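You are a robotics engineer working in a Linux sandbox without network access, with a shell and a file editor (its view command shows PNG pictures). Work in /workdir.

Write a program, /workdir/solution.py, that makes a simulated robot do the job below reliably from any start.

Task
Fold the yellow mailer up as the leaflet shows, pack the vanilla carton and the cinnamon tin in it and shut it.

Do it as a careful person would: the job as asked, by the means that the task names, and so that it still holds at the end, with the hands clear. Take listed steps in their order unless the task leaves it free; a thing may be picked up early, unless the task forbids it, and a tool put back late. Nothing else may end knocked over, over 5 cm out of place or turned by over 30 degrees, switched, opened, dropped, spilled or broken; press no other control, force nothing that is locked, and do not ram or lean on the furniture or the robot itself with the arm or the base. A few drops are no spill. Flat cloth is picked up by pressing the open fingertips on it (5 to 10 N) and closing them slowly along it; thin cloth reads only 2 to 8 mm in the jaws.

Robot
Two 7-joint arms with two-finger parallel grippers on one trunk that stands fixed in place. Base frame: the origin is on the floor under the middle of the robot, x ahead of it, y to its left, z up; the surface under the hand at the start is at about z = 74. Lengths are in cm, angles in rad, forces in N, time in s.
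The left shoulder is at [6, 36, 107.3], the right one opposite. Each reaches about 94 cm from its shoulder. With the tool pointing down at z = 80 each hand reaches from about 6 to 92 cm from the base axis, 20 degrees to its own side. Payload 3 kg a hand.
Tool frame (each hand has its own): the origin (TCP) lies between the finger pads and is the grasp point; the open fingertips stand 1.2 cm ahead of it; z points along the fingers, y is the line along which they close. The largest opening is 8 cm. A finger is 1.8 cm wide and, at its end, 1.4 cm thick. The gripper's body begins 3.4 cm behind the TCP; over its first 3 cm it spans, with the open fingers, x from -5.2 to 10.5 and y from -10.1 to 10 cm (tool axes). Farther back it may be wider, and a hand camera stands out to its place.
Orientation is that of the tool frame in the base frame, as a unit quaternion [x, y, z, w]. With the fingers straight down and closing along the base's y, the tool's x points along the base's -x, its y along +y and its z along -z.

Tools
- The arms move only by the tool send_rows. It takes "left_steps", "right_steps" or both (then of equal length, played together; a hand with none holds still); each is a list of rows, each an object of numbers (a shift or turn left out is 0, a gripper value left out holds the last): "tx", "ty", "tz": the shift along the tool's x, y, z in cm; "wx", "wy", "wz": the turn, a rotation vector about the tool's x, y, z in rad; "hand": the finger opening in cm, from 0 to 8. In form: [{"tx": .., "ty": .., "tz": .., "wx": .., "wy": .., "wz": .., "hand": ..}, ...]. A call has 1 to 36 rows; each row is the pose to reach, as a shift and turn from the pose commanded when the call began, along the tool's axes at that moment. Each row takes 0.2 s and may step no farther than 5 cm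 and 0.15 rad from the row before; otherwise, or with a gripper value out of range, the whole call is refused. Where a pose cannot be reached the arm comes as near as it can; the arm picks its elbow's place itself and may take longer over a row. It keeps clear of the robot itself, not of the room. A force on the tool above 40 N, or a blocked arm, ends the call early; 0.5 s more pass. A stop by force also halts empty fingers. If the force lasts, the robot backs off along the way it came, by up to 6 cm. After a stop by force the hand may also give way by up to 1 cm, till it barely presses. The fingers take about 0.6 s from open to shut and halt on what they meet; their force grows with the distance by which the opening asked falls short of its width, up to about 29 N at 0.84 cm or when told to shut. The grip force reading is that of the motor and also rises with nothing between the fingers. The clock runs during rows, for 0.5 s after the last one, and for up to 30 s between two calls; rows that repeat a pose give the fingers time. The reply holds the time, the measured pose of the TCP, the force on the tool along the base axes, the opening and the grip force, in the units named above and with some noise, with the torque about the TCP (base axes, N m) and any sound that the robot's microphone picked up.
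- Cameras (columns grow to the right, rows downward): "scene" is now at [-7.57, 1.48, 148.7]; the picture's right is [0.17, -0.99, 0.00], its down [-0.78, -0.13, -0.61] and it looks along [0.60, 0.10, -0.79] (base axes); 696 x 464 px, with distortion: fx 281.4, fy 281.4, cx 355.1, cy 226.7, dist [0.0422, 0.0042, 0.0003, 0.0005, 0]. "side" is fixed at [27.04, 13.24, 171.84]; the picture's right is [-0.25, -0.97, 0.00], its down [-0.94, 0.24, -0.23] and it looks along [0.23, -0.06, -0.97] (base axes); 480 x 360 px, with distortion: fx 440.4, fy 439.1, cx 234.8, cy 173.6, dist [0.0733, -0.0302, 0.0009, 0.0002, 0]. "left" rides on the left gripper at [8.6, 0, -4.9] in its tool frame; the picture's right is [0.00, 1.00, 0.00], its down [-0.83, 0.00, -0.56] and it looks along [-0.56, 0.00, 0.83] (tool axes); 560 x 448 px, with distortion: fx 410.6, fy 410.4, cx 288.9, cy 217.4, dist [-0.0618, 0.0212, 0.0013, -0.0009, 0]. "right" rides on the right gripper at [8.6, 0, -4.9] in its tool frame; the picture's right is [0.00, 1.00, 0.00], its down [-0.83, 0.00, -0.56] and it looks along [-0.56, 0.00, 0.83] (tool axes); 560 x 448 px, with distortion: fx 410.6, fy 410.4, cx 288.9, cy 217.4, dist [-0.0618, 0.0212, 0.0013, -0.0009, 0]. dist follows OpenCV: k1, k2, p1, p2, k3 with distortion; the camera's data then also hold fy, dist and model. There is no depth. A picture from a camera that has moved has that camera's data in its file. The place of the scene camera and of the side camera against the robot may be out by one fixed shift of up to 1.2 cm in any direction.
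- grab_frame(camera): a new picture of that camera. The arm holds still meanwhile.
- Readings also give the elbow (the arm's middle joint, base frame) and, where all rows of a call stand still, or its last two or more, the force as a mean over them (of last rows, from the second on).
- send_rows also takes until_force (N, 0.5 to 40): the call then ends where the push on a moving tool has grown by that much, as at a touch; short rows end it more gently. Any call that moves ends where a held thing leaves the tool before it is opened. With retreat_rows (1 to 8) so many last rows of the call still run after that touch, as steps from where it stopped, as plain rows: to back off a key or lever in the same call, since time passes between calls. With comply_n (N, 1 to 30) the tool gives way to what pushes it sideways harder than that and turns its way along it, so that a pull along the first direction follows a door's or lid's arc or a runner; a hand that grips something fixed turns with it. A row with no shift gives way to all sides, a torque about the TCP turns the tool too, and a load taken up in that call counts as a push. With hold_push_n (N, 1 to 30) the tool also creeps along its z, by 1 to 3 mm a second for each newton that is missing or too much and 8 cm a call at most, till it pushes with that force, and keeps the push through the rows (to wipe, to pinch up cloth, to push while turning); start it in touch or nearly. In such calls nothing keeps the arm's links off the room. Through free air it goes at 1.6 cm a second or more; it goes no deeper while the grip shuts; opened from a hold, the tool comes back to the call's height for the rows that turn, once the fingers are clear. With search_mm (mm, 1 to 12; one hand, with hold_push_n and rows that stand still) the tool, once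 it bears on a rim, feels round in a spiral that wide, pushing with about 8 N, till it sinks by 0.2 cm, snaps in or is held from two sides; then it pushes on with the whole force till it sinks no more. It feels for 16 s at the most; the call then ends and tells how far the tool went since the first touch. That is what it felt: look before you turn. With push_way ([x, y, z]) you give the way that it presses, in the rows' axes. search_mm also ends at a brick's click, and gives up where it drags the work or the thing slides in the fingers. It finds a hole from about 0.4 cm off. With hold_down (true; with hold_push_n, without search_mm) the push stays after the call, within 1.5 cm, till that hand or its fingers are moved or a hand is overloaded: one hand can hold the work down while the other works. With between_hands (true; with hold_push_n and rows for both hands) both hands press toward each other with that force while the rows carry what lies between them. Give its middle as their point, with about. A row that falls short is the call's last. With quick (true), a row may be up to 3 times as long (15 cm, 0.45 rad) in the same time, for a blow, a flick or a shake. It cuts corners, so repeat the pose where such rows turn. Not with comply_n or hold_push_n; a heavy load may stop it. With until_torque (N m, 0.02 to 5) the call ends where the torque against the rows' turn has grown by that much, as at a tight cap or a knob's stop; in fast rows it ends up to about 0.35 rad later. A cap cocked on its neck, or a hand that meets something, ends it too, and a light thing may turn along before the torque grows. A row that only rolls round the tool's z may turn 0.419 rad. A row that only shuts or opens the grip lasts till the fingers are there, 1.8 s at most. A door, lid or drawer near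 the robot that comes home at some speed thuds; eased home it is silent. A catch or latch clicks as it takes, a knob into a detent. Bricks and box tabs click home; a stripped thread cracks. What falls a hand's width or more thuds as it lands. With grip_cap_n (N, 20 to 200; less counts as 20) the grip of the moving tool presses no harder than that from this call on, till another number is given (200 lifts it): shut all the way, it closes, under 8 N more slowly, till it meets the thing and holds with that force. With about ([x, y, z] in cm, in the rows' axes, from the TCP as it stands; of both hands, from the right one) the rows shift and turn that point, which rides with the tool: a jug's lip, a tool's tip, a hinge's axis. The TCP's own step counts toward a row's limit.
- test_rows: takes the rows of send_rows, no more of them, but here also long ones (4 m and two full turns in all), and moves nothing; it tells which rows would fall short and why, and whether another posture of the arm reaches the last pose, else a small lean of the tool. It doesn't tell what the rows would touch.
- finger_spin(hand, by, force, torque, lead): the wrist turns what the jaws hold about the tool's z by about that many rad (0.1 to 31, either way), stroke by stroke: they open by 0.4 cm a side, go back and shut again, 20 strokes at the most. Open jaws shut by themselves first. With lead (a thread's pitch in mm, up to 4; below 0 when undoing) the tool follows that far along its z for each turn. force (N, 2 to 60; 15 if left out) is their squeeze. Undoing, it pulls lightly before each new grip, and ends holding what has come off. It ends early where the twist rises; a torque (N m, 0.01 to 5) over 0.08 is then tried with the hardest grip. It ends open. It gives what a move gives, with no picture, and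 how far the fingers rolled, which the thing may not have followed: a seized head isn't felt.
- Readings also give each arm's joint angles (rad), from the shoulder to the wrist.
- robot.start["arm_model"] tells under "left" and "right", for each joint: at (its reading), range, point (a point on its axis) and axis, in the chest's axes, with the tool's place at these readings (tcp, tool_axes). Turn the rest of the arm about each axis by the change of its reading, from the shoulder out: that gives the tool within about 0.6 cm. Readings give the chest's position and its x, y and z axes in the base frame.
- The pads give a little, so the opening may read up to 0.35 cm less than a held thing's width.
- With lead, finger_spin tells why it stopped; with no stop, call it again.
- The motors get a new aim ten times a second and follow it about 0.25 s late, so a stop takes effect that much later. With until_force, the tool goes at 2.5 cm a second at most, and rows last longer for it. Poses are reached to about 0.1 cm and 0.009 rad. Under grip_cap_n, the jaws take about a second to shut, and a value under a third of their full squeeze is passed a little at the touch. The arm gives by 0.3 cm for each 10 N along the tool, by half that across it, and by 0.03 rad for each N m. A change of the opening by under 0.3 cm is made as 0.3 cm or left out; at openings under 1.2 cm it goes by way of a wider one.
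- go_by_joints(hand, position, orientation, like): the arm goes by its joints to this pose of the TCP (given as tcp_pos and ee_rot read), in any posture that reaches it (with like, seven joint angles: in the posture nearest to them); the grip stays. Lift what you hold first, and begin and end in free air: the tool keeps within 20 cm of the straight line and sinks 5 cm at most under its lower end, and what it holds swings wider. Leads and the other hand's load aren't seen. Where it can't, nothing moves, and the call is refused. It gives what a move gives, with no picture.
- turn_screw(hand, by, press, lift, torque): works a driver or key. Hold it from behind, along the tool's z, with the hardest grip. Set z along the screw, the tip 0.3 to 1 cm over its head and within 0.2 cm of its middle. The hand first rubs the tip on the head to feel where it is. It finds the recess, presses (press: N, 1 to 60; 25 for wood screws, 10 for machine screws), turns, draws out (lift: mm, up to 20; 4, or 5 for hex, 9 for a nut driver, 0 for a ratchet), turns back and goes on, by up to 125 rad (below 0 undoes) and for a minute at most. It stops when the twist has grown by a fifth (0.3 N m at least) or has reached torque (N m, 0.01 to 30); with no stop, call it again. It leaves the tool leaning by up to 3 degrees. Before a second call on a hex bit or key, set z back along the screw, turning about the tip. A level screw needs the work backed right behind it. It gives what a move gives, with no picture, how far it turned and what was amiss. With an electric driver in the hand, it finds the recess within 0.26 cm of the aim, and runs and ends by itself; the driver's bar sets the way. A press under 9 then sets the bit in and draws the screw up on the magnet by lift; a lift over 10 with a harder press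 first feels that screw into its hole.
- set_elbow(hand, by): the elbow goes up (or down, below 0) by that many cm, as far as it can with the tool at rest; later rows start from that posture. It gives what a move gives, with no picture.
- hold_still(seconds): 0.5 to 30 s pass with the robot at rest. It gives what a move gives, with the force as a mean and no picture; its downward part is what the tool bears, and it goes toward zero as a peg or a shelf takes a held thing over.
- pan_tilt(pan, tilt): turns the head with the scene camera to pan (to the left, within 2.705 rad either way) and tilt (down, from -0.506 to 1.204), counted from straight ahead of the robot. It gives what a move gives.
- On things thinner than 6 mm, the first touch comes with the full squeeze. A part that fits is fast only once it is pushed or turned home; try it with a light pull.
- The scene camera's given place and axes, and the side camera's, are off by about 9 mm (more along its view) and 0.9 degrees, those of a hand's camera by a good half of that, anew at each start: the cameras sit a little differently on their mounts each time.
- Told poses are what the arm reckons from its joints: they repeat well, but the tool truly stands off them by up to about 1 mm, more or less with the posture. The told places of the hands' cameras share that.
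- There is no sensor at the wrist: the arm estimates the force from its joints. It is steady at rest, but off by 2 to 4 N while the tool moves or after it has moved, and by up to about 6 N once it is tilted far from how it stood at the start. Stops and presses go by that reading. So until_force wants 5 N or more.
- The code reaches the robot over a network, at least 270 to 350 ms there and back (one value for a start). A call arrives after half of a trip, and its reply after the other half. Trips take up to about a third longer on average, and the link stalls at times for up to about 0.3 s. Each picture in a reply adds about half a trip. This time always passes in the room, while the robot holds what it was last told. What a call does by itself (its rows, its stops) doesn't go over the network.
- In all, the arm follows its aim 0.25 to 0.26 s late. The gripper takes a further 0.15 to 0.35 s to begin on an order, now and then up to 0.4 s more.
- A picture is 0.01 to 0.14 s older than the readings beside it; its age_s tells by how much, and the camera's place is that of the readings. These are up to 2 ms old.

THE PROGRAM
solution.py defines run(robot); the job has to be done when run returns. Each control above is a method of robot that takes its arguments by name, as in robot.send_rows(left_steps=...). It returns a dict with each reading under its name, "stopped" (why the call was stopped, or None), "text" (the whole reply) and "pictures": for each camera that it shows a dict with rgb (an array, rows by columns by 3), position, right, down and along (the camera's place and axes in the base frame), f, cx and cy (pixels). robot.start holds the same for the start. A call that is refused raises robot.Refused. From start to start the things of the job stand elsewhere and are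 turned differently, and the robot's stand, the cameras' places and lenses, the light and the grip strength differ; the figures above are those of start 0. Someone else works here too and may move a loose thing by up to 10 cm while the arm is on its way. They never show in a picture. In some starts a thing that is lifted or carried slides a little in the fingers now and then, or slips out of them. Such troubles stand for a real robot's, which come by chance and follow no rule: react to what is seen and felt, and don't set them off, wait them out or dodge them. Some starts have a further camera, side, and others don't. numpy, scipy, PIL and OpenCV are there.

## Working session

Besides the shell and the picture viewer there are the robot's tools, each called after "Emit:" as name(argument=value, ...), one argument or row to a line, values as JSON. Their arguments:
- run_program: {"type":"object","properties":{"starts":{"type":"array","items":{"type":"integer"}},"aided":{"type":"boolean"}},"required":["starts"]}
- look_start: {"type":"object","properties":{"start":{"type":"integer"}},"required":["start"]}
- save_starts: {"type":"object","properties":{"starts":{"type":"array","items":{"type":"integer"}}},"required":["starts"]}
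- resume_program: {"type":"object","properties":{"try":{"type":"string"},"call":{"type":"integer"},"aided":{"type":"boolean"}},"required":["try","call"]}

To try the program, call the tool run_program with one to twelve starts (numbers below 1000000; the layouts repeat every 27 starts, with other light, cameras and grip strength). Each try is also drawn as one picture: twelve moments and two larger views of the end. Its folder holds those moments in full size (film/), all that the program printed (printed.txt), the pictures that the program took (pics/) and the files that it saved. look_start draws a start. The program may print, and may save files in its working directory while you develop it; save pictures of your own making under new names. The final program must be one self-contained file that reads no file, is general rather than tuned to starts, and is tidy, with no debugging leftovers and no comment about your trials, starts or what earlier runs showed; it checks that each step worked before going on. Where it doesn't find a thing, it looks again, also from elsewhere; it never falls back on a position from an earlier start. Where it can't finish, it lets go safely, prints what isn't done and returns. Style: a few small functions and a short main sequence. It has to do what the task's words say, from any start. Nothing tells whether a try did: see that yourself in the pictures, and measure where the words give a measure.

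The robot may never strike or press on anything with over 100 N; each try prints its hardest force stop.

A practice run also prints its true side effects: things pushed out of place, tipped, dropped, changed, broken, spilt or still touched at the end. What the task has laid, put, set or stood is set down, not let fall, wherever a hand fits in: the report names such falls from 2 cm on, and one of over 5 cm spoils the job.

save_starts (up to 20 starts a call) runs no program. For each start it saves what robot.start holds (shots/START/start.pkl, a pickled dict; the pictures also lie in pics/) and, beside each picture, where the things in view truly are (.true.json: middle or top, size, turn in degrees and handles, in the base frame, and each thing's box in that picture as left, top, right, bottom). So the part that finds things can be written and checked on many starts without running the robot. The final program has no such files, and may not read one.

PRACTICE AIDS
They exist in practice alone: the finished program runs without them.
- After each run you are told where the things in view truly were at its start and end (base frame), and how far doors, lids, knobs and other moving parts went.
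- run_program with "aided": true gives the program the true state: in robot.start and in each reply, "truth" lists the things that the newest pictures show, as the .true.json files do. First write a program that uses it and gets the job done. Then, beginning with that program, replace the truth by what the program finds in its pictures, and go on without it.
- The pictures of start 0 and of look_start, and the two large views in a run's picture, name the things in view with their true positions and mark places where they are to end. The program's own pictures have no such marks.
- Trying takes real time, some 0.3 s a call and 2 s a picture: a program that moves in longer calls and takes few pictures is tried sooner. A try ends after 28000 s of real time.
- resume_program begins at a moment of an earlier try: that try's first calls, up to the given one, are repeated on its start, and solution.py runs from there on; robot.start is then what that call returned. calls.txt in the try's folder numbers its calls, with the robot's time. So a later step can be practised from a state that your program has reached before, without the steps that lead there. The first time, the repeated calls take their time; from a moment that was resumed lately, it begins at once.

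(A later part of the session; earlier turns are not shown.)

View /workdir/v/f.png

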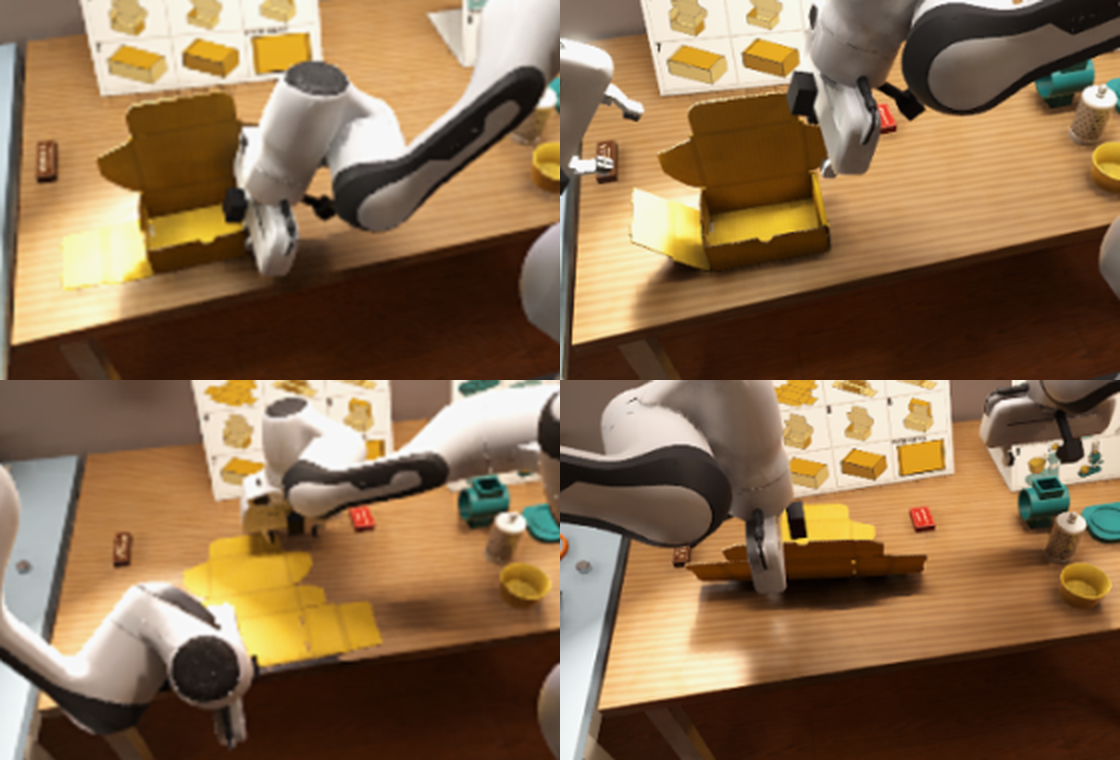

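```bash
cd /workdir; ls; ls dev; cmp solution.py dev/final_v4.py && echo same; wc -l dev/*.py
```

```text
__pycache__
dev
dev_075
ls_truth.py
pics
runs
shots
solution.py
start0
v
a.st
avg.npy
b.st
base.py
base_v3.txt
c.st
cal.pkl
d.st
dbg.py
dry.py
e1.py
ed.py
eq.py
f.sh
fin.py
fin.sh
final_v1.py
final_v2.py
final_v3.py
final_v4.py
fold.py
fold_v3.txt
good_051.py
good_075.py
k1.py
k10.py
k2.py
k3.py
k4.py
k5.py
k6.py
k7.py
k8.py
k9.py
kd.py
kin.py
lg.sh
lib0.py
lib1.py
loc.py
main.py
mk.sh
mont.py
prep.py
prep_v3.txt
room.py
see.py
sim.py
sw.py
t1.py
t2.py
t3.py
t4.py
t5.py
tables.pkl
v1.py
v2.py
v3.py
v4.py
v5.py
v6.py
v7.py
viz.py
vt.py
x1.py
x10.py
x2.py
x3.py
x4.py
x5.py
x6.py
x7.py
x8.py
x9.py
same
   209 dev/base.py
    47 dev/dbg.py
     7 dev/dry.py
    11 dev/e1.py
     5 dev/ed.py
    25 dev/eq.py
    14 dev/fin.py
  1269 dev/final_v1.py
  1277 dev/final_v2.py
  1277 dev/final_v3.py
  1283 dev/final_v4.py
   293 dev/fold.py
  1038 dev/good_051.py
  1246 dev/good_075.py
     9 dev/k1.py
    13 dev/k10.py
    27 dev/k2.py
    17 dev/k3.py
    19 dev/k4.py
    24 dev/k5.py
    14 dev/k6.py
    18 dev/k7.py
    22 dev/k8.py
    13 dev/k9.py
    44 dev/kd.py
    24 dev/kin.py
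    28 dev/lib0.py
    71 dev/lib1.py
    15 dev/loc.py
   191 dev/main.py
    11 dev/mont.py
   309 dev/prep.py
    11 dev/room.py
   287 dev/see.py
   181 dev/sim.py
    40 dev/sw.py
    21 dev/t1.py
     5 dev/t2.py
    14 dev/t3.py
     8 dev/t4.py
    29 dev/t5.py
    12 dev/v1.py
     9 dev/v2.py
    12 dev/v3.py
    11 dev/v4.py
    23 dev/v5.py
    11 dev/v6.py
     6 dev/v7.py
    28 dev/viz.py
    15 dev/vt.py
    27 dev/x1.py
    20 dev/x10.py
    21 dev/x2.py
    25 dev/x3.py
    21 dev/x4.py
    10 dev/x5.py
    14 dev/x6.py
    11 dev/x7.py
    23 dev/x8.py
     7 dev/x9.py
  9772 total
```

```bash
cd /workdir; cat dev/base.py
```

```text
"""Folds the yellow mailer, packs the vanilla carton and the cinnamon tin, and shuts it.

Lengths are in cm and angles in degrees. The mailer's frame has its origin on the table under the middle of the
mailer's floor, with x along the front wall and y toward the lid. "Blank" is the mailer while it lies flat.
A `side` (LEFT or RIGHT) names a hand as well as the sign of x in that frame.
"""
import re
from collections import namedtuple
from contextlib import suppress
from itertools import product, takewhile

import cv2
import numpy as np
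from scipy.ndimage import minimum_filter1d
from scipy.optimize import least_squares
from scipy.spatial.transform import Rotation as Rot

# ---------------------------------------------------------------- Geometry and arm moves

LEFT, RIGHT = -1, 1
NAME = {LEFT: "left", RIGHT: "right"}
TIP, FINGER = 1.2, 1.4  # the fingertips' lead over the TCP, and their thickness
REST_POSTURE = [-1.42, 0.7, 1.48, 2.15, -0.8, 1.08, 0.47]  # joint angles in rad, with the elbow out
EDGE_POSTURE = [-0.9, 1.05, 1.85, 2.4, -1.05, 1.28, 0.05]  # for work at the table's front edge


def sin(degrees):
    return np.sin(np.radians(degrees))


def cos(degrees):
    return np.cos(np.radians(degrees))


def unit(v):
    return np.asarray(v, float) / np.linalg.norm(v)


def turn(axis, degrees):
    return Rot.from_rotvec(unit(axis) * np.radians(degrees)).as_matrix()


def sweep(a, b, step=5.0):
    """Evenly spaced values after a, up to and including b."""
    return np.linspace(a, b, int(np.ceil(abs(b - a) / step)) + 1)[1:]


def wrap(degrees):
    return (degrees + 180) % 360 - 180


class GiveUp(Exception):
    """The job cannot go on."""


def require(condition, what):
    if not condition:
        raise GiveUp(what)


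class Frame:
    """A place and a set of axes in the base frame."""

    def __init__(self, origin, axes):
        self.origin, self.axes = np.asarray(origin, float), axes

    @classmethod
    def flat(cls, x, y, z, yaw):
        return cls((x, y, z), turn((0, 0, 1), yaw))

    @property
    def yaw(self):
        return np.degrees(np.arctan2(self.axes[1, 0], self.axes[0, 0]))

    def out(self, points):
        return np.asarray(points, float) @ self.axes.T + self.origin

    def into(self, points):
        return (np.asarray(points, float) - self.origin) @ self.axes

    def near(self, other, distance, degrees):
        return np.linalg.norm(self.origin - other.origin) < distance and abs(wrap(self.yaw - other.yaw)) < degrees

    def shifted(self, shift):
        return Frame(self.out(shift), self.axes)

    def turned(self, point, axis, degrees):
        spin = turn(axis, degrees)
        return Frame(self.out(point - spin @ point), self.axes @ spin)

    def pose(self, side, tip, along=(0, 0, -1), camera=(1, 0, 0), grip=None):
        """Tool pose from the fingertips' place, the fingers' way and the camera's side, mirrored for LEFT."""
        mirror = np.array([side, 1, 1])
        z = unit(mirror * along)
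        x = unit(mirror * camera - z * (z @ (mirror * camera)))
        return self.out(mirror * tip - TIP * z), self.axes @ np.stack([x, np.cross(z, x), z], 1), grip


def rest_pose(side, camera=(0, -1, 0)):
    return Frame.flat(0, 0, 0, -90).pose(side, (40, 60, 96), camera=camera)


class Arms:
    """Moves the hands through lists of poses and keeps track of what they were last told."""

    def __init__(self, robot):
        self.robot, self.reply, self.clicks = robot, robot.start, 0
        self.level = {side: np.zeros(3) for side in NAME}  # each arm's own error, learnt by touch
        self.aim = {side: self.pose(side) for side in NAME}

    def read(self, side, what):
        return np.array(self.reply[f"{NAME[side]}_{what}"], float)

    def pose(self, side):
        return self.read(side, "tcp_pos") - self.level[side], Rot.from_quat(self.read(side, "ee_rot")).as_matrix()

    def _dense(self, ways, step):
        """Short rows through the poses, with both hands keeping in step."""
        rows = {side: [(*self.aim[side], None)] for side in ways}
        for k in range(max(map(len, ways.values()))):
            legs, length = {}, 1
            for side, poses in ways.items():
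                (p0, r0, _), (p, r, grip) = rows[side][-1], poses[min(k, len(poses) - 1)]
                spin = Rot.from_matrix(r0.T @ r).as_rotvec()
                legs[side] = p0, r0, p - p0, spin, grip
                length = max(length, np.linalg.norm(p - p0) / step, np.linalg.norm(spin) / 0.14)
            for side, (p0, r0, shift, spin, grip) in legs.items():
                rows[side] += [(p0 + shift * t, r0 @ Rot.from_rotvec(spin * t).as_matrix(), grip)
                               for t in sweep(0, 1, 1 / (length - 1e-6))]
        return {side: way[1:] for side, way in rows.items()}

    def _row(self, side, p, r, grip):
        p0, r0 = self.aim[side]
        values = [*(r0.T @ (p - p0)), *Rot.from_matrix(r0.T @ r).as_rotvec()]
        row = dict(zip(("tx", "ty", "tz", "wx", "wy", "wz"), map(float, values)))
        return row if grip is None else dict(row, hand=float(grip))

    def _send(self, ways, options):
        steps = {NAME[side] + "_steps": [self._row(side, *row) for row in rows] for side, rows in ways.items()}
        self.reply = self.robot.send_rows(**steps, **options)
        self.clicks += self.reply["text"].count("click")
        if self.reply["stopped"] or "out of reach" in self.reply["text"]: print('  !', self.reply['t'], [self.reply[h + '_joint angles'] for h in NAME.values()] if 'body' in self.reply['text'] else '', [l[:150] for l in self.reply['text'].split('\n') if 'stopped' in l or 'reach' in l])  # DEV
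        [print('  ~', self.reply['t'], l[:150]) for l in self.reply['text'].split('\n') if re.search('click|sound|thud|crack|heard', l)]  # DEV
        if self.reply["stopped"] or "out of reach" in self.reply["text"]:
            self.aim = {side: self.pose(side) for side in NAME}
        else:
            self.aim.update({side: rows[-1][:2] for side, rows in ways.items()})
        return re.search(r"stopped in row (\d+)(.*)", self.reply["text"])

    def move(self, ways, step=3.0, patience=4, **options):
        """Plays the poses of one or both hands, going on gently after a stop; tells if until_force ended them."""
        ways = self._dense(ways, step)
        for first in range(0, max(map(len, ways.values())), 36):
            idle = {side: [(*self.aim[side], None)] for side in NAME if side not in ways}
            stop = self._send({side: rows[first:first + 36] for side, rows in ways.items()}, options)
            if stop and "as was asked" in stop[2]:
                return True
            if stop:
                harmless = "left the tool" in stop[2]
                patience -= 1 if harmless or "robot's body" in stop[2] else 3
                require(patience >= 0, "a hand is blocked")
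                rest = {side: rows[first + max(int(stop[1]) - 2, 0):] for side, rows in ways.items()}
                return self.move(rest | idle, 4.9 if harmless else 1.0, patience, **options)
        return False

    def shift(self, side, by, step=3.0, **options):
        p, r = self.aim[side]
        return self.move({side: [(p + by, r, None)]}, step, **options)

    def grip(self, side, opening, **options):
        self.move({side: [(*self.aim[side], opening)] * 3}, **options)
        return float(self.read(side, "gripper_width"))

    def resting(self, side):
        return np.linalg.norm(self.aim[side][0] - rest_pose(side)[0]) < 1

    def pinches(self, side):
        """Whether the jaws are shut on one layer of card."""
        return 0.15 < self.read(side, "gripper_width") < 0.42

    def touch(self, side, height):
        """Presses the fingertips lightly on a surface of known height below them, to learn the arm's error in z."""
        p, r = self.aim[side]
        self.move({side: [(np.r_[p[:2], height + TIP + 0.3], r, 0)]}, step=4)
        self.shift(side, (0, 0, -0.52), step=0.06)
        error = self.pose(side)[0][2] - TIP - height
        print('touch', side, round(error, 2))  # DEV
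        if -0.16 < error < 0.4:
            self.level[side] += (0, 0, error)
            self.aim[side] = self.aim[side][0] - (0, 0, error), r
        self.move({side: [(p, r, None)]}, step=4)

    def swing(self, side, pose, posture):
        """Goes through free air to a pose, with the arm as near to this posture as it can be."""
        for _ in range(5):
            try:
                self.reply = self.robot.go_by_joints(
                    hand=NAME[side], position=(pose[0] + self.level[side]).tolist(),
                    orientation=Rot.from_matrix(pose[1]).as_quat().tolist(), like=posture)
                self.aim[side] = pose[:2]
                return
            except self.robot.Refused:
                self.shift(side, (0, 0, 3))
        raise GiveUp(f"the {NAME[side]} arm finds no way to its posture")

    def rest(self, *sides):
        self.move({side: [rest_pose(side)] for side in sides}, step=4.5)
        for side in sides:
            self.swing(side, rest_pose(side), REST_POSTURE)
```

```bash
cd /workdir; cat dev/fold.py
```

```text
# ---------------------------------------------------------------- Folding

HALF_DEPTH, HALF_WIDTH, HEIGHT, LID_LENGTH = 5.4, 8.83, 5.9, 10.46  # the panels, from crease to crease
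EAR_X, WING_X, MID = 8.49, 7.69, 0.14  # the creases of the ears and of the lid's wings; half the card's thickness
HOLD_X, HOLD_R = 6.0, 3.3  # the usual pinch on the front wall: along it, and from its crease


def wall_pose(box, side, angle=90.0, floor=0.0, r=HOLD_R, grip=None, x=HOLD_X, lean=0):
    """Pinch of the front wall, standing at `angle` to the table while the floor is raised about its back crease."""
    out = np.array([0, -cos(angle), sin(angle)])
    crease = np.array([x, HALF_DEPTH - 2 * HALF_DEPTH * cos(floor), MID + 2 * HALF_DEPTH * sin(floor)])
    return box.pose(side, crease + r * out, -cos(lean) * out - (sin(lean), 0, 0), (1, 0, 0), grip)


def flank_pose(box, side, tip, pitch, opening):
    """The fingers point at the box from its side, pitched down by this much, and close along its y."""
    return box.pose(side, tip, (-cos(pitch), 0, -sin(pitch)), (0, 0, 1), opening)


def side_pose(box, side, y=-8.0, z=14.0, grip=6):
    """Beside the box and clear of all its flaps."""
    return flank_pose(box, side, (24, y, z), 25, grip)


def pin_pose(box, y, z):
    return box.pose(RIGHT, (10.2, y, z), camera=(0, 1, 0), grip=8)


def pin(arms, box, y, depth):
    """The right hand's open fingertips hold the blank down, the harder the deeper they are sent."""
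    arms.move({RIGHT: [pin_pose(box, y, 9), pin_pose(box, y, 0.7)]})
    arms.move({RIGHT: [pin_pose(box, y, CARD - depth)]}, step=0.12)


def take_front_wall(arms, eyes, box):
    """The lower finger lifts the front wall, which overhangs the table, until the jaws can shut on it."""
    pitch = 60
    along, across = np.array([0, cos(pitch), -sin(pitch)]), np.array([0, sin(pitch), cos(pitch)])

    def lifting(angle, depth, gap, opening):
        rim = np.array([HOLD_X, -HALF_DEPTH - HEIGHT * cos(angle), MID + HEIGHT * sin(angle)])
        return box.pose(LEFT, rim + depth * along + (opening / 2 - gap) * across, along, (1, 0, 0), opening)
    p, r, _ = ready = lifting(0, -2.5, 0.7, 8)
    way_in = [wall_pose(box.shifted((8, 0, 16)), LEFT), (p + box.axes @ (8, 0, 0), r, 8), ready]
    arms.swing(LEFT, way_in[0], EDGE_POSTURE)
    arms.move({LEFT: way_in[1:]})
    arms.move({RIGHT: [rest_pose(RIGHT, (1, 0, 0)), pin_pose(box, -2, 16)]})
    pin(arms, box, -2, 0.75); DBG('pinned', box)
    if still_there(eyes, box):
        arms.move({LEFT: [lifting(0, 0, 0.7, 8), lifting(0, 2.8, 0.5, 8)]}, step=1.5); DBG('under')
        arms.move({LEFT: [lifting(a, 2.3, np.interp(a, (0, 40), (-0.1, 0.1)), 8 - a / 10)
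                          for a in sweep(0, pitch, 4)]}); DBG('near', box)
        arms.move({LEFT: [lifting(pitch, HEIGHT - HOLD_R, 0.1, 2), wall_pose(box, LEFT, pitch, grip=0)]})
        arms.grip(LEFT, 0); DBG('shut', box)
    if arms.pinches(LEFT):
        arms.move({RIGHT: [pin_pose(box, -2, 9)]})
        pin(arms, box, 24, 0.4)
        arms.move({LEFT: [wall_pose(box, LEFT, a) for a in sweep(pitch, 90)]}); DBG('up', box)
        return True
    arms.grip(LEFT, 8)
    arms.move({LEFT: [lifting(pitch, -3, 4, 8)]}, step=1.5)
    arms.move({RIGHT: [pin_pose(box, -2, 16), rest_pose(RIGHT, (1, 0, 0))]})
    arms.move({LEFT: way_in[:1]})
    arms.rest(LEFT, RIGHT)
    return False


def roll_back_wall(arms, box, place):
    """Rolls the floor over the pinned lid, which folds the back crease, and sets the mailer down at `place`."""
    def way(floors):
        return [wall_pose(box, LEFT, np.interp(f, (0, 60, 110, 150), (90, 100, 112, 128)), f) for f in floors]
    arms.move({LEFT: way(sweep(0, 100))}); DBG('100')
    arms.move({LEFT: way(sweep(100, 143))}); DBG('most')
    arms.move({LEFT: way(sweep(143, 90))}); DBG('90')
    arms.move({RIGHT: [pin_pose(box, 24, 6), box.pose(RIGHT, (33, 22, 20), camera=(1, 1, 0)),
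                       rest_pose(RIGHT, (1, -1, 0))]})
    arms.rest(RIGHT)
    arms.move({LEFT: [wall_pose(box.shifted((0, 0, 2)), LEFT, 100, 90),
                      wall_pose(place.shifted((0, 0, 3)), LEFT, 45, 55)]}); DBG('air')
    above = place.shifted((0, 0, 0.3))
    arms.move({LEFT: [wall_pose(above, LEFT, np.interp(f, (0, 45), (80, 45)), f) for f in sweep(50, 0)] +
                     [wall_pose(above, LEFT, a) for a in sweep(80, 90)]})
    arms.move({LEFT: [wall_pose(place, LEFT)]}, step=0.1); DBG('down', place)
    require(arms.pinches(LEFT), "the mailer slipped while its back wall was folded")


def fold_ear(arms, box, side, back):
    """Sweeps an ear round its crease with a finger from the side, until it lies almost flat on its wall."""
    way, opening, behind, end = (-1, 0, -5.6, -0.6) if back else (1, 6, -3.0, 1.1)

    def finger(u, v, z=4.0):
        middle = v + 1.4 if back else v - opening / 2
        return flank_pose(box, side, (EAR_X + u, way * (middle - HALF_DEPTH), z), 19, opening)
    arms.move({side: [finger(9, behind, 9), finger(7, behind), finger(3.2, behind)]}); DBG('ear0')
    arms.move({side: [finger(3.0, -2), finger(1.5, 1.3 if back else 2)]}, step=1); DBG('ear1')
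    arms.move({side: [finger(-3.0, 1.3 if back else 2), finger(-3.2, end)]}, step=1); DBG('ear2')
    arms.move({side: [finger(-3.0, 1.5), finger(2, 1.5), finger(7, 1.5)]}, step=1); DBG('ear3')


def fold_ears(arms, box, side, *ears):
    arms.move({side: [side_pose(box, side)]})
    for ear in ears:
        fold_ear(arms, box, side, back=ear == "back")
    arms.move({side: [side_pose(box, side, 0)]})
    arms.rest(side)


def hand_over(arms, box, side, hold):
    """The hand of this side takes the front wall, and the other lets go."""
    over = dict(hold, r=9)
    arms.move({side: [wall_pose(box.shifted((10 * side, -3, 8)), side, grip=3, **over),
                      wall_pose(box, side, **over), wall_pose(box, side, **hold)]}, step=2)
    arms.grip(side, 0); DBG('both')
    require(arms.pinches(side), "the front wall could not be handed over")
    arms.grip(-side, 3)
    p, r = arms.aim[-side]
    arms.move({-side: [(p + (0, 0, 6), r, None), (p + box.axes @ (-10 * side, -3, 14), r, None)]})
    arms.rest(-side); DBG('handed', box)


def tip_outer_wall(arms, box, side, hold):
    """Rolls the box onto this side's outer wall and back, which leaves that wall raised."""
    crease = np.array([side * HALF_WIDTH, 0, MID])
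    for angles in (sweep(0, 55, 2.5), sweep(55, 0, 2.5)):
        arms.move({-side: [wall_pose(box.turned(crease, (0, side, 0), a), -side, **hold) for a in angles]})
    DBG('back', box)  # DEV
    require(arms.pinches(-side), "the mailer slipped while it was tipped")


def raise_outer_wall(arms, box, side):
    """Closed fingers go under the tipped side wall and push it up, which leaves it standing at a slant."""
    def finger(r, angle, pitch=35):
        return flank_pose(box, side, (HALF_WIDTH + r * cos(angle), -1, 0.5 + r * sin(angle)), pitch, 0)
    way = [finger(np.interp(a, (5, 40, 65, 85), (11, 9.5, 8, 5)), a, np.interp(a, (65, 85), (35, 20)))
           for a in sweep(0, 85)]
    arms.move({side: [side_pose(box, side, -1, grip=0), finger(16, 12), finger(14.5, 4)]}, step=2)
    arms.move({side: way}); DBG('raised')
    arms.move({side: [finger(9, 35, 20), finger(16, 25), side_pose(box, side, -1, 16, 0)]}); DBG('slant')


def roll_inner_wall(arms, box, side):
    """One finger keeps the outer wall upright while the other rolls the inner wall over and down.

    The jaws shut as they rise, so that the wall's two tabs slide along the floor; the palm then presses them home."""
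    clicks = arms.clicks

    def clamp(x, z, tilt, opening):
        middle = (x - opening / 2 * cos(tilt), -0.6, z + opening / 2 * sin(tilt))
        return box.pose(side, middle, (-sin(tilt), 0, -cos(tilt)), (0, -1, 0), opening)

    def jaws(z, opening):
        return *clamp(9.2, z, 0, 1.5)[:2], opening
    arms.move({side: [clamp(28, 14, 50, 0), clamp(24, 6, 50, 0), clamp(19, 5.5, 50, 0)]}); DBG('behind')
    arms.move({side: [clamp(14.5, 5.0, 52, 6), clamp(9.2, 5.0, 52, 6)]}, step=1); DBG('45')
    arms.move({side: [clamp(9.1, 4.8, t, np.interp(t, (20, 52), (4.5, 6))) for t in sweep(52, 20)]}); DBG('90')
    arms.move({side: [clamp(9.1, 2.6, 0, 4.3)]}, step=1); DBG('135')
    arms.move({side: [clamp(9.35, 2.9, -10, 4.3)] + [clamp(9.35, 2.7, -10, w) for w in sweep(4.3, 1.9, 0.3)]}); DBG('170')
    for squeeze in (0.8, 0.7, 0.6, 0.7, 0.5, 0.3):
        arms.move({side: [jaws(2.4, 1.9)] * 3}, step=0.5)
        arms.move({side: [jaws(3.3, squeeze)] * 2}, step=0.1); DBG('squeezed')
        if arms.read(side, "gripper_width") < 1.04:
            arms.move({side: [jaws(1.0, None)] * 2}, step=0.15); DBG('pressed')
        if arms.clicks >= clicks + 2:
            break
    arms.grip(side, 3)
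    arms.move({side: [clamp(10.25, 1.8, -4, 3), clamp(10.25, 1.0, -4, 3)]}, step=0.3); DBG('seated')
    arms.move({side: [clamp(10.25, 2.5, -4, 3), clamp(10, 9, 0, 3), clamp(20, 16, 0, 3)]})
    arms.rest(side); DBG('out', box)
    require(arms.clicks >= clicks + 2, f"the tabs of the {NAME[side]} wall did not click into their slots")


def trap_back_wall(arms, box, side, hold):
    """This side's hand pushes the back wall upright, and the holder's body comes down on the far back ear."""
    def finger(x, y, z=4.7):
        return flank_pose(box, side, (x, y + 4 + FINGER, z), 19, 8)

    def holder(angle):
        return wall_pose(box.shifted((0, 0, np.interp(angle, (90, 93.3), (0, -0.4)))), -side, **dict(hold, angle=angle))
    arms.move({side: [side_pose(box, side, 8, grip=8), finger(18, 10, 9), finger(12, 10), finger(7.3, 10)]}); DBG('behind')
    arms.move({side: [finger(7.3, HALF_DEPTH + MID + 0.2)]}, step=0.7); DBG('pushed')
    arms.move({-side: [holder(a) for a in sweep(hold["angle"], 93.3, 1)]}); DBG('trapped')
    arms.move({side: [finger(7.3, 8), finger(14, 8), finger(20, 8, 10), side_pose(box, side, 0, 16)]}); DBG('left')


def crease_wing(arms, box, side):
    """A finger sweeps the lid's wing round, and the jaws press it flat on the lid."""
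    def finger(u, v, opening=7.0):
        return flank_pose(box, side, (WING_X + u, HALF_DEPTH - v + opening / 2, 11.5), 10, opening)
    arms.move({side: [side_pose(box, side, 8, 16), finger(8, -3.2), finger(3.6, -3.2)]}); DBG('wing0')
    arms.move({side: [finger(3.4, -2), finger(1.5, 2), finger(-3.0, 2.2), finger(-3.2, 2.0, 2.3)]}, step=1); DBG('wing2')
    arms.move({side: [finger(-3.2, w - 0.2, w) for w in sweep(2.3, 0.6, 0.3)] + [finger(-3.2, 0.1, 0)] * 4}); DBG('wing3')
    folded = 0.5 < arms.read(side, "gripper_width") < 1.1
    arms.move({side: [finger(-3.2, 2.2, 3.2)] * 3 + [finger(2, 2.2, 3.2), finger(8, 2.2, 3.2)]}, step=1); DBG('wing4')
    arms.rest(side)
    require(folded, f"the lid's {NAME[side]} wing was not folded")


def take_hold(arms, box, side, hold):
    """The open jaws come down astride the front wall, clear of the lid and of what is packed, and pinch it."""
    near, over = box.shifted((0, -2.8, 0)), dict(hold, r=7)
    way_in = (18 * side, 0, 10), (8 * side, -5.6, 6), (0, -5.6, 1)
    arms.move({side: [wall_pose(box.shifted(shift), side, grip=8, **over) for shift in way_in] +
                     [wall_pose(near, side, **over), wall_pose(near, side, **hold)]}, step=2)
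    arms.move({side: [wall_pose(box, side, **hold)]}, step=1); DBG('around', box)
    arms.grip(side, 1.3)
    arms.grip(side, 0); DBG('taken', box)
    require(arms.pinches(side), "the front wall could not be gripped")


def let_go(arms, box, side):
    """Opens the pinch and draws the hand out toward the robot."""
    arms.grip(side, 2); DBG('open')
    arms.grip(side, 8); DBG('wide', box)
    p, r = arms.aim[side]
    arms.move({side: [(p + box.axes @ (0, -2.8, 0) - back * r[:, 2], r, 8) for back in (0, 4)]}, step=0.7); DBG('up', box)
    p, r = arms.aim[side]
    way_out = (0, -2.8, 1), (8 * side, -2.8, 6), (18 * side, 3, 10)
    arms.move({side: [(p + box.axes @ shift, r, None) for shift in way_out]})
    arms.rest(side)


def lid_point(lid, tuck=0.0, along=0.0, out=MID):
    """A point beyond the tuck's crease, with the lid leaning forward and the tuck folded by these angles."""
    legs = (LID_LENGTH, lid), (along, lid + tuck), (out, lid + tuck - 90)
    return (0, HALF_DEPTH, MID + HEIGHT) + sum(length * np.array([0, -sin(a), cos(a)]) for length, a in legs)


def astride(box, side, front, tilt, opening, x=0.0):
    """Jaws across the lid, given by the inner edge of the front fingertip."""
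    middle = np.array(front) + (x, opening / 2 * cos(tilt), opening / 2 * sin(tilt))
    return box.pose(side, middle, (0, sin(tilt), -cos(tilt)), (1, 0, 0), opening)


def on_tuck(box, side, lid, tuck, r, tilt, opening, x=0.0):
    """The front fingertip lies against the outside of the tuck flap, r from its crease."""
    middle = lid_point(lid, tuck, r, MID + FINGER / 2 * abs(cos(lid + tuck - tilt)))
    return astride(box, side, middle + FINGER / 2 * np.array([0, cos(tilt), sin(tilt)]), tilt, opening, x)


def crease_tuck(arms, box, side):
    """A finger sweeps the tuck flap forward while the lid leans on the other hand."""
    def finger(lid, tuck, r=None):
        return on_tuck(box, side, lid, tuck, r or np.interp(tuck, (0, 70), (2.8, 3.6)), -25, 6, 3)
    over = astride(box, side, (0, 8, 28), -10, 4, 16)
    arms.move({side: [over, finger(-8, 0, 9), finger(-8, 0)]}); DBG('tuck0')
    arms.move({side: [finger(a, 0) for a in sweep(-8, 10, 3)] + [finger(10, t) for t in sweep(0, 100, 7)]}); DBG('tuck2')
    arms.move({side: [finger(t / 10, t) for t in sweep(100, 40, 12)] + [finger(0, 0, 9), over]}); DBG('tuck3')
    arms.rest(side)


def press_pose(box, side, lift):
    """Both fingertips on top of a side wall, clear of the lid's way."""
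    return flank_pose(box, side, (8.1, -1, 7.12 + lift), 10, 6)


def hold_down(arms, box, side):
    arms.move({side: [side_pose(box, side, 0), press_pose(box.shifted((3 * side, 0, 0)), side, 1.5),
                      press_pose(box, side, 0.4)]})
    arms.move({side: [press_pose(box, side, -0.7)]}, step=0.1); DBG('press')


def lid_push(box, side, lid, opening=7.5):
    """The back fingertip lies on the middle of the lid, with the front one clear of the box."""
    back = lid_point(lid, 0, -5.0)
    return astride(box, side, back - opening * np.array([0, cos(16), sin(16)]), 16, opening)


def insert_tuck(arms, box, side):
    """One finger keeps the tuck folded while the other brings the lid down, until the tuck is behind the front wall."""
    folded = 114

    def finger(tuck, r=3.7):
        return on_tuck(box, side, np.interp(tuck, (40, folded), (0, 15)), tuck, r, -20, 4.2)

    def clamp(lid):
        front, back = lid_point(lid, folded, 3.5), lid_point(lid, 0, -np.interp(lid, (15, 55), (3.7, 5.0)))
        _, y, z = back - front
        return astride(box, side, front, np.degrees(np.arctan2(z, y)), np.hypot(y, z))
    arms.move({side: [astride(box, side, (0, 6, 28), -10, 4.5, 16), finger(10, 9), finger(20)]}); DBG('shut0')
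    arms.move({side: [finger(t) for t in sweep(20, folded, 6)]}); DBG('shut1')
    arms.move({side: [clamp(a) for a in sweep(15, 40, 3)]}); DBG('shut2')
    arms.move({side: [clamp(a) for a in sweep(40, 56, 3)]}); DBG('shut3')
    arms.move({side: [clamp(a) for a in sweep(56, 67, 2)]}); DBG('shut4')
    arms.move({side: [lid_push(box, side, 67, w) for w in sweep(5.2, 7.5, 0.3)]}); DBG('shut5')


def shut_lid(arms, box, side):
    """Starts the tuck behind the front wall while the other hand holds the box down, then pushes the lid home."""
    hold_down(arms, box, -side)
    insert_tuck(arms, box, side)
    arms.move({-side: [press_pose(box, -side, 1), side_pose(box, -side, 0)]}, step=1.5); DBG('off')
    arms.move({side: [lid_push(box, side, a) for a in sweep(67, 95, 2)]}); DBG('shut6')
    arms.shift(side, (0, 0, 8)); DBG('shut7')
```

```bash
cd /workdir; cat dev/main.py
```

```text
# ---------------------------------------------------------------- Packing

FORWARD = 0.9  # items are gripped this far in front of their middle, so that the hand passes the lid's wing


def find_box(arms, eyes, near):
    for view in views_of(arms, eyes, near.origin):
        box, share = match_box(view, near)
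        print('   box', box.into(near.origin)[:2].round(2), round(box.yaw - near.yaw, 1), 'share %.2f' % share, seen_inside(view, box, CARTON), seen_inside(view, box, TIN)); DBG('found', box)  # DEV
        if share > 0.55:
            return box
    raise GiveUp("the folded mailer was lost from sight")


def carry(arms, side, hold, place):
    arms.move({side: [wall_pose(place, side, **hold)]}, step=1.5)


def move_box(arms, side, box, place):
    hold = dict(x=5.5, lean=20, r=3)
    take_hold(arms, box, side, hold)
    carry(arms, side, hold, place)
    let_go(arms, place, side)


def fetch_back(arms, eyes, table, box, item):
    """Draws the box aside from an item that lies close to it, lays the item away, and puts the box back."""
    aside = box.shifted((-14 * item.side, 0, 0))
    move_box(arms, -item.side, box, aside)
    stow(arms, eyes, table, item, [box], aside); DBG('fetched')
    move_box(arms, -item.side, find_box(arms, eyes, aside), box)
    return find_box(arms, eyes, box)


def take_up(arms, eyes, table, box, item):
    """Grips the item as packing needs it, after laying it anew if it lies awkwardly; returns the grip's frame."""
    for _ in range(6):
        frame, _, plain = choose_grip(table, item, find_item(arms, eyes, table, item, box))
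        frame = frame.shifted((0, -FORWARD, 0))
        p, r, _ = item_pose(frame)
        if room(box, np.vstack([HAND_CORNERS, HAND_CORNERS / 2]) @ r.T + p, 12.8) < 1.2:
            arms.rest(item.side)
            box = fetch_back(arms, eyes, table, box, item)
        elif not plain:
            stow(arms, eyes, table, item, [box], box)
        elif pick(arms, item, frame):
            return frame
        else:
            release(arms, item)
    raise GiveUp(f"the {item.name} could not be picked up")


def put_in(arms, box, item, frame):
    """Carries the held item low round the lid's wing and over the side wall; tells whether it was set down inside."""
    side = item.side

    def at(x, lift, tilt=0):
        return item_pose(box.shifted((x * side, 0.3 - FORWARD, CARD)), lift, tilt=-tilt * side)
    x, y, _ = box.into(frame.origin)
    wide = box.shifted((side * max(side * x, 24.5), y, 0))
    arms.move({side: [item_pose(frame, 2), item_pose(Frame(wide.origin, frame.axes), 2), item_pose(wide, 2),
                      at(24.5, 1.7), at(13.5, 7.5), at(3.1, 7.5, 6), at(3.1, 2.8, 6)]})
    if holds(arms, item):
        arms.move({side: [at(3.1, 0.45, 6)]}, step=0.4, until_force=10); DBG('lowered')
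    set_down = holds(arms, item) and arms.pose(side)[0][2] < at(3.1, 1.3)[0][2]
    arms.grip(side, arms.read(side, "gripper_width") + 1, grip_cap_n=200)
    arms.move({side: [at(3.1, 8, 6), at(24, 14)]})
    arms.rest(side); DBG('packed')
    return set_down


def pack(arms, eyes, table, box, item):
    """Goes on until the item lies in the box; returns where the box stands."""
    for _ in range(4):
        frame = take_up(arms, eyes, table, box, item)
        box = find_box(arms, eyes, box)
        set_down = put_in(arms, box, item, frame)
        box = find_box(arms, eyes, box)
        if set_down:
            return box
        if seen_inside(eyes.look(), box, item):
            print(f"The {item.name} slipped out of the jaws and fell into the box.")
            return box
        box = fetch_back(arms, eyes, table, box, item)
    raise GiveUp(f"the {item.name} could not be packed")


# ---------------------------------------------------------------- The job

def work_place(table, space):
    """A place for the box at which the table is clear for this far to its right."""
    y = max(-2, table.right + space)
    return Frame.flat(min(max(table.front + 11, 50), depth(table, 20) - 24.5), y, TABLE_Z, min(y - 88, -85))


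def fold_long_walls(arms, eyes, table, place):
    """Raises the front and back walls; the left hand ends holding the mailer by its front wall at `place`."""
    for _ in range(3):
        blank = bring_to_edge(arms, eyes, table)
        if take_front_wall(arms, eyes, blank):
            return roll_back_wall(arms, blank, place)
    raise GiveUp("the front wall could not be lifted")


def fold_right_side(arms, place, middle):
    """Folds the right ears in and locks the right wall over them; the left back ear is needed to hold the back wall."""
    fold_ears(arms, place, RIGHT, "front", "back"); DBG('ears', place)
    carry(arms, LEFT, {}, middle)
    tip_outer_wall(arms, middle, RIGHT, {})
    hold = dict(lean=20)
    hand_over(arms, middle, RIGHT, hold)
    arms.move({RIGHT: [wall_pose(middle, RIGHT, a, **hold) for a in sweep(90, 60)]})
    fold_ears(arms, middle, LEFT, "back")
    arms.move({RIGHT: [wall_pose(middle, RIGHT, a, **hold) for a in sweep(60, 85)]}); DBG('ear', middle)
    hold = dict(angle=85, x=7.4, r=1.4, lean=8)
    hand_over(arms, middle, LEFT, hold)
    carry(arms, LEFT, hold, place)
    trap_back_wall(arms, place, RIGHT, hold)
    raise_outer_wall(arms, place, RIGHT)
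    roll_inner_wall(arms, place, RIGHT)
    hold = dict(hold, angle=90)
    arms.move({LEFT: [wall_pose(place, LEFT, **hold)]}, step=0.2)
    carry(arms, LEFT, hold, middle)


def fold_left_side(arms, middle, place):
    """Folds the last ear in, locks the left wall, and leaves the open box standing at `place`."""
    hold = dict(lean=20, x=5.5)
    hand_over(arms, middle, RIGHT, hold)
    fold_ears(arms, middle, LEFT, "front")
    tip_outer_wall(arms, middle, LEFT, hold)
    raise_outer_wall(arms, middle, LEFT)
    roll_inner_wall(arms, middle, LEFT)
    carry(arms, RIGHT, hold, place)
    let_go(arms, place, RIGHT); DBG('tray', place); SHOT('tray', 'scene')


def fold(arms, eyes, table):
    """Folds the mailer into an open box, and returns where that stands."""
    middle, wide, place = (work_place(table, space) for space in (0, 43, 39))
    fold_long_walls(arms, eyes, table, wide)
    fold_right_side(arms, wide, middle)
    fold_left_side(arms, middle, place)
    return place


def shut(arms, eyes, box, place):
    """Creases the lid's wings and tuck flap while the other hand holds the box in its place, and shuts the lid."""
    SHOT('packed', 'scene')  # DEV
    for side, hold in ((RIGHT, dict(x=5, lean=28, r=3.1)), (LEFT, dict(x=4, lean=-12, r=3))):
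        take_hold(arms, box, side, hold)
        carry(arms, side, hold, place)
        crease_wing(arms, place, -side)
        if side == RIGHT:
            crease_tuck(arms, place, LEFT)
        let_go(arms, place, side); SHOT('wing%d' % side, 'scene')
        box = find_box(arms, eyes, place)
    shut_lid(arms, box, LEFT)
    arms.rest(LEFT, RIGHT); DBG('end'); SHOT('end', 'scene')
    require(any(looks_shut(view, box) for view in views_of(arms, eyes, box.origin)), "the lid is not seen to be shut")


def stand_clear(arms):
    """Sets down whatever is held, opens both hands and lifts them off the work."""
    for side in NAME:
        if arms.read(side, "gripper_force") > 5 and arms.read(side, "gripper_width") > 0.15:
            arms.shift(side, (0, 0, TABLE_Z + GRIP_HEIGHT + TIP - arms.aim[side][0][2]), step=0.4, until_force=8)
        arms.grip(side, 8, grip_cap_n=200)
        p, r = arms.aim[side]
        if p[2] < TABLE_Z + 21:
            arms.move({side: [(p - 6 * r[:, 2] + (0, 0, up), r, None) for up in (0, 12)]}, step=1, until_force=15)


def run(robot):
    arms, eyes = Arms(robot), Eyes(robot)
    global ARMS, CAMS; ARMS = arms; CAMS = list(robot.start['pictures'])  # DEV
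    left_to_do = ["fold the mailer", "pack the vanilla carton", "pack the cinnamon tin", "shut the mailer"]
    try:
        arms.rest(LEFT, RIGHT)
        table = survey(arms, eyes); SAVE('table', table); SAVE('errors', eyes.errors); SAVE('level', arms.level)
        box = place = fold(arms, eyes, table)
        left_to_do.pop(0)
        for item in (CARTON, TIN):
            box = pack(arms, eyes, table, box, item)
            left_to_do.pop(0)
        shut(arms, eyes, box, place)
        print("Done: the mailer is folded, packed and shut.")
    except (GiveUp, robot.Refused) as reason:
        print(f"Not done: {', '.join(left_to_do)} ({reason}).")
        with suppress(GiveUp, robot.Refused):
            stand_clear(arms)
```

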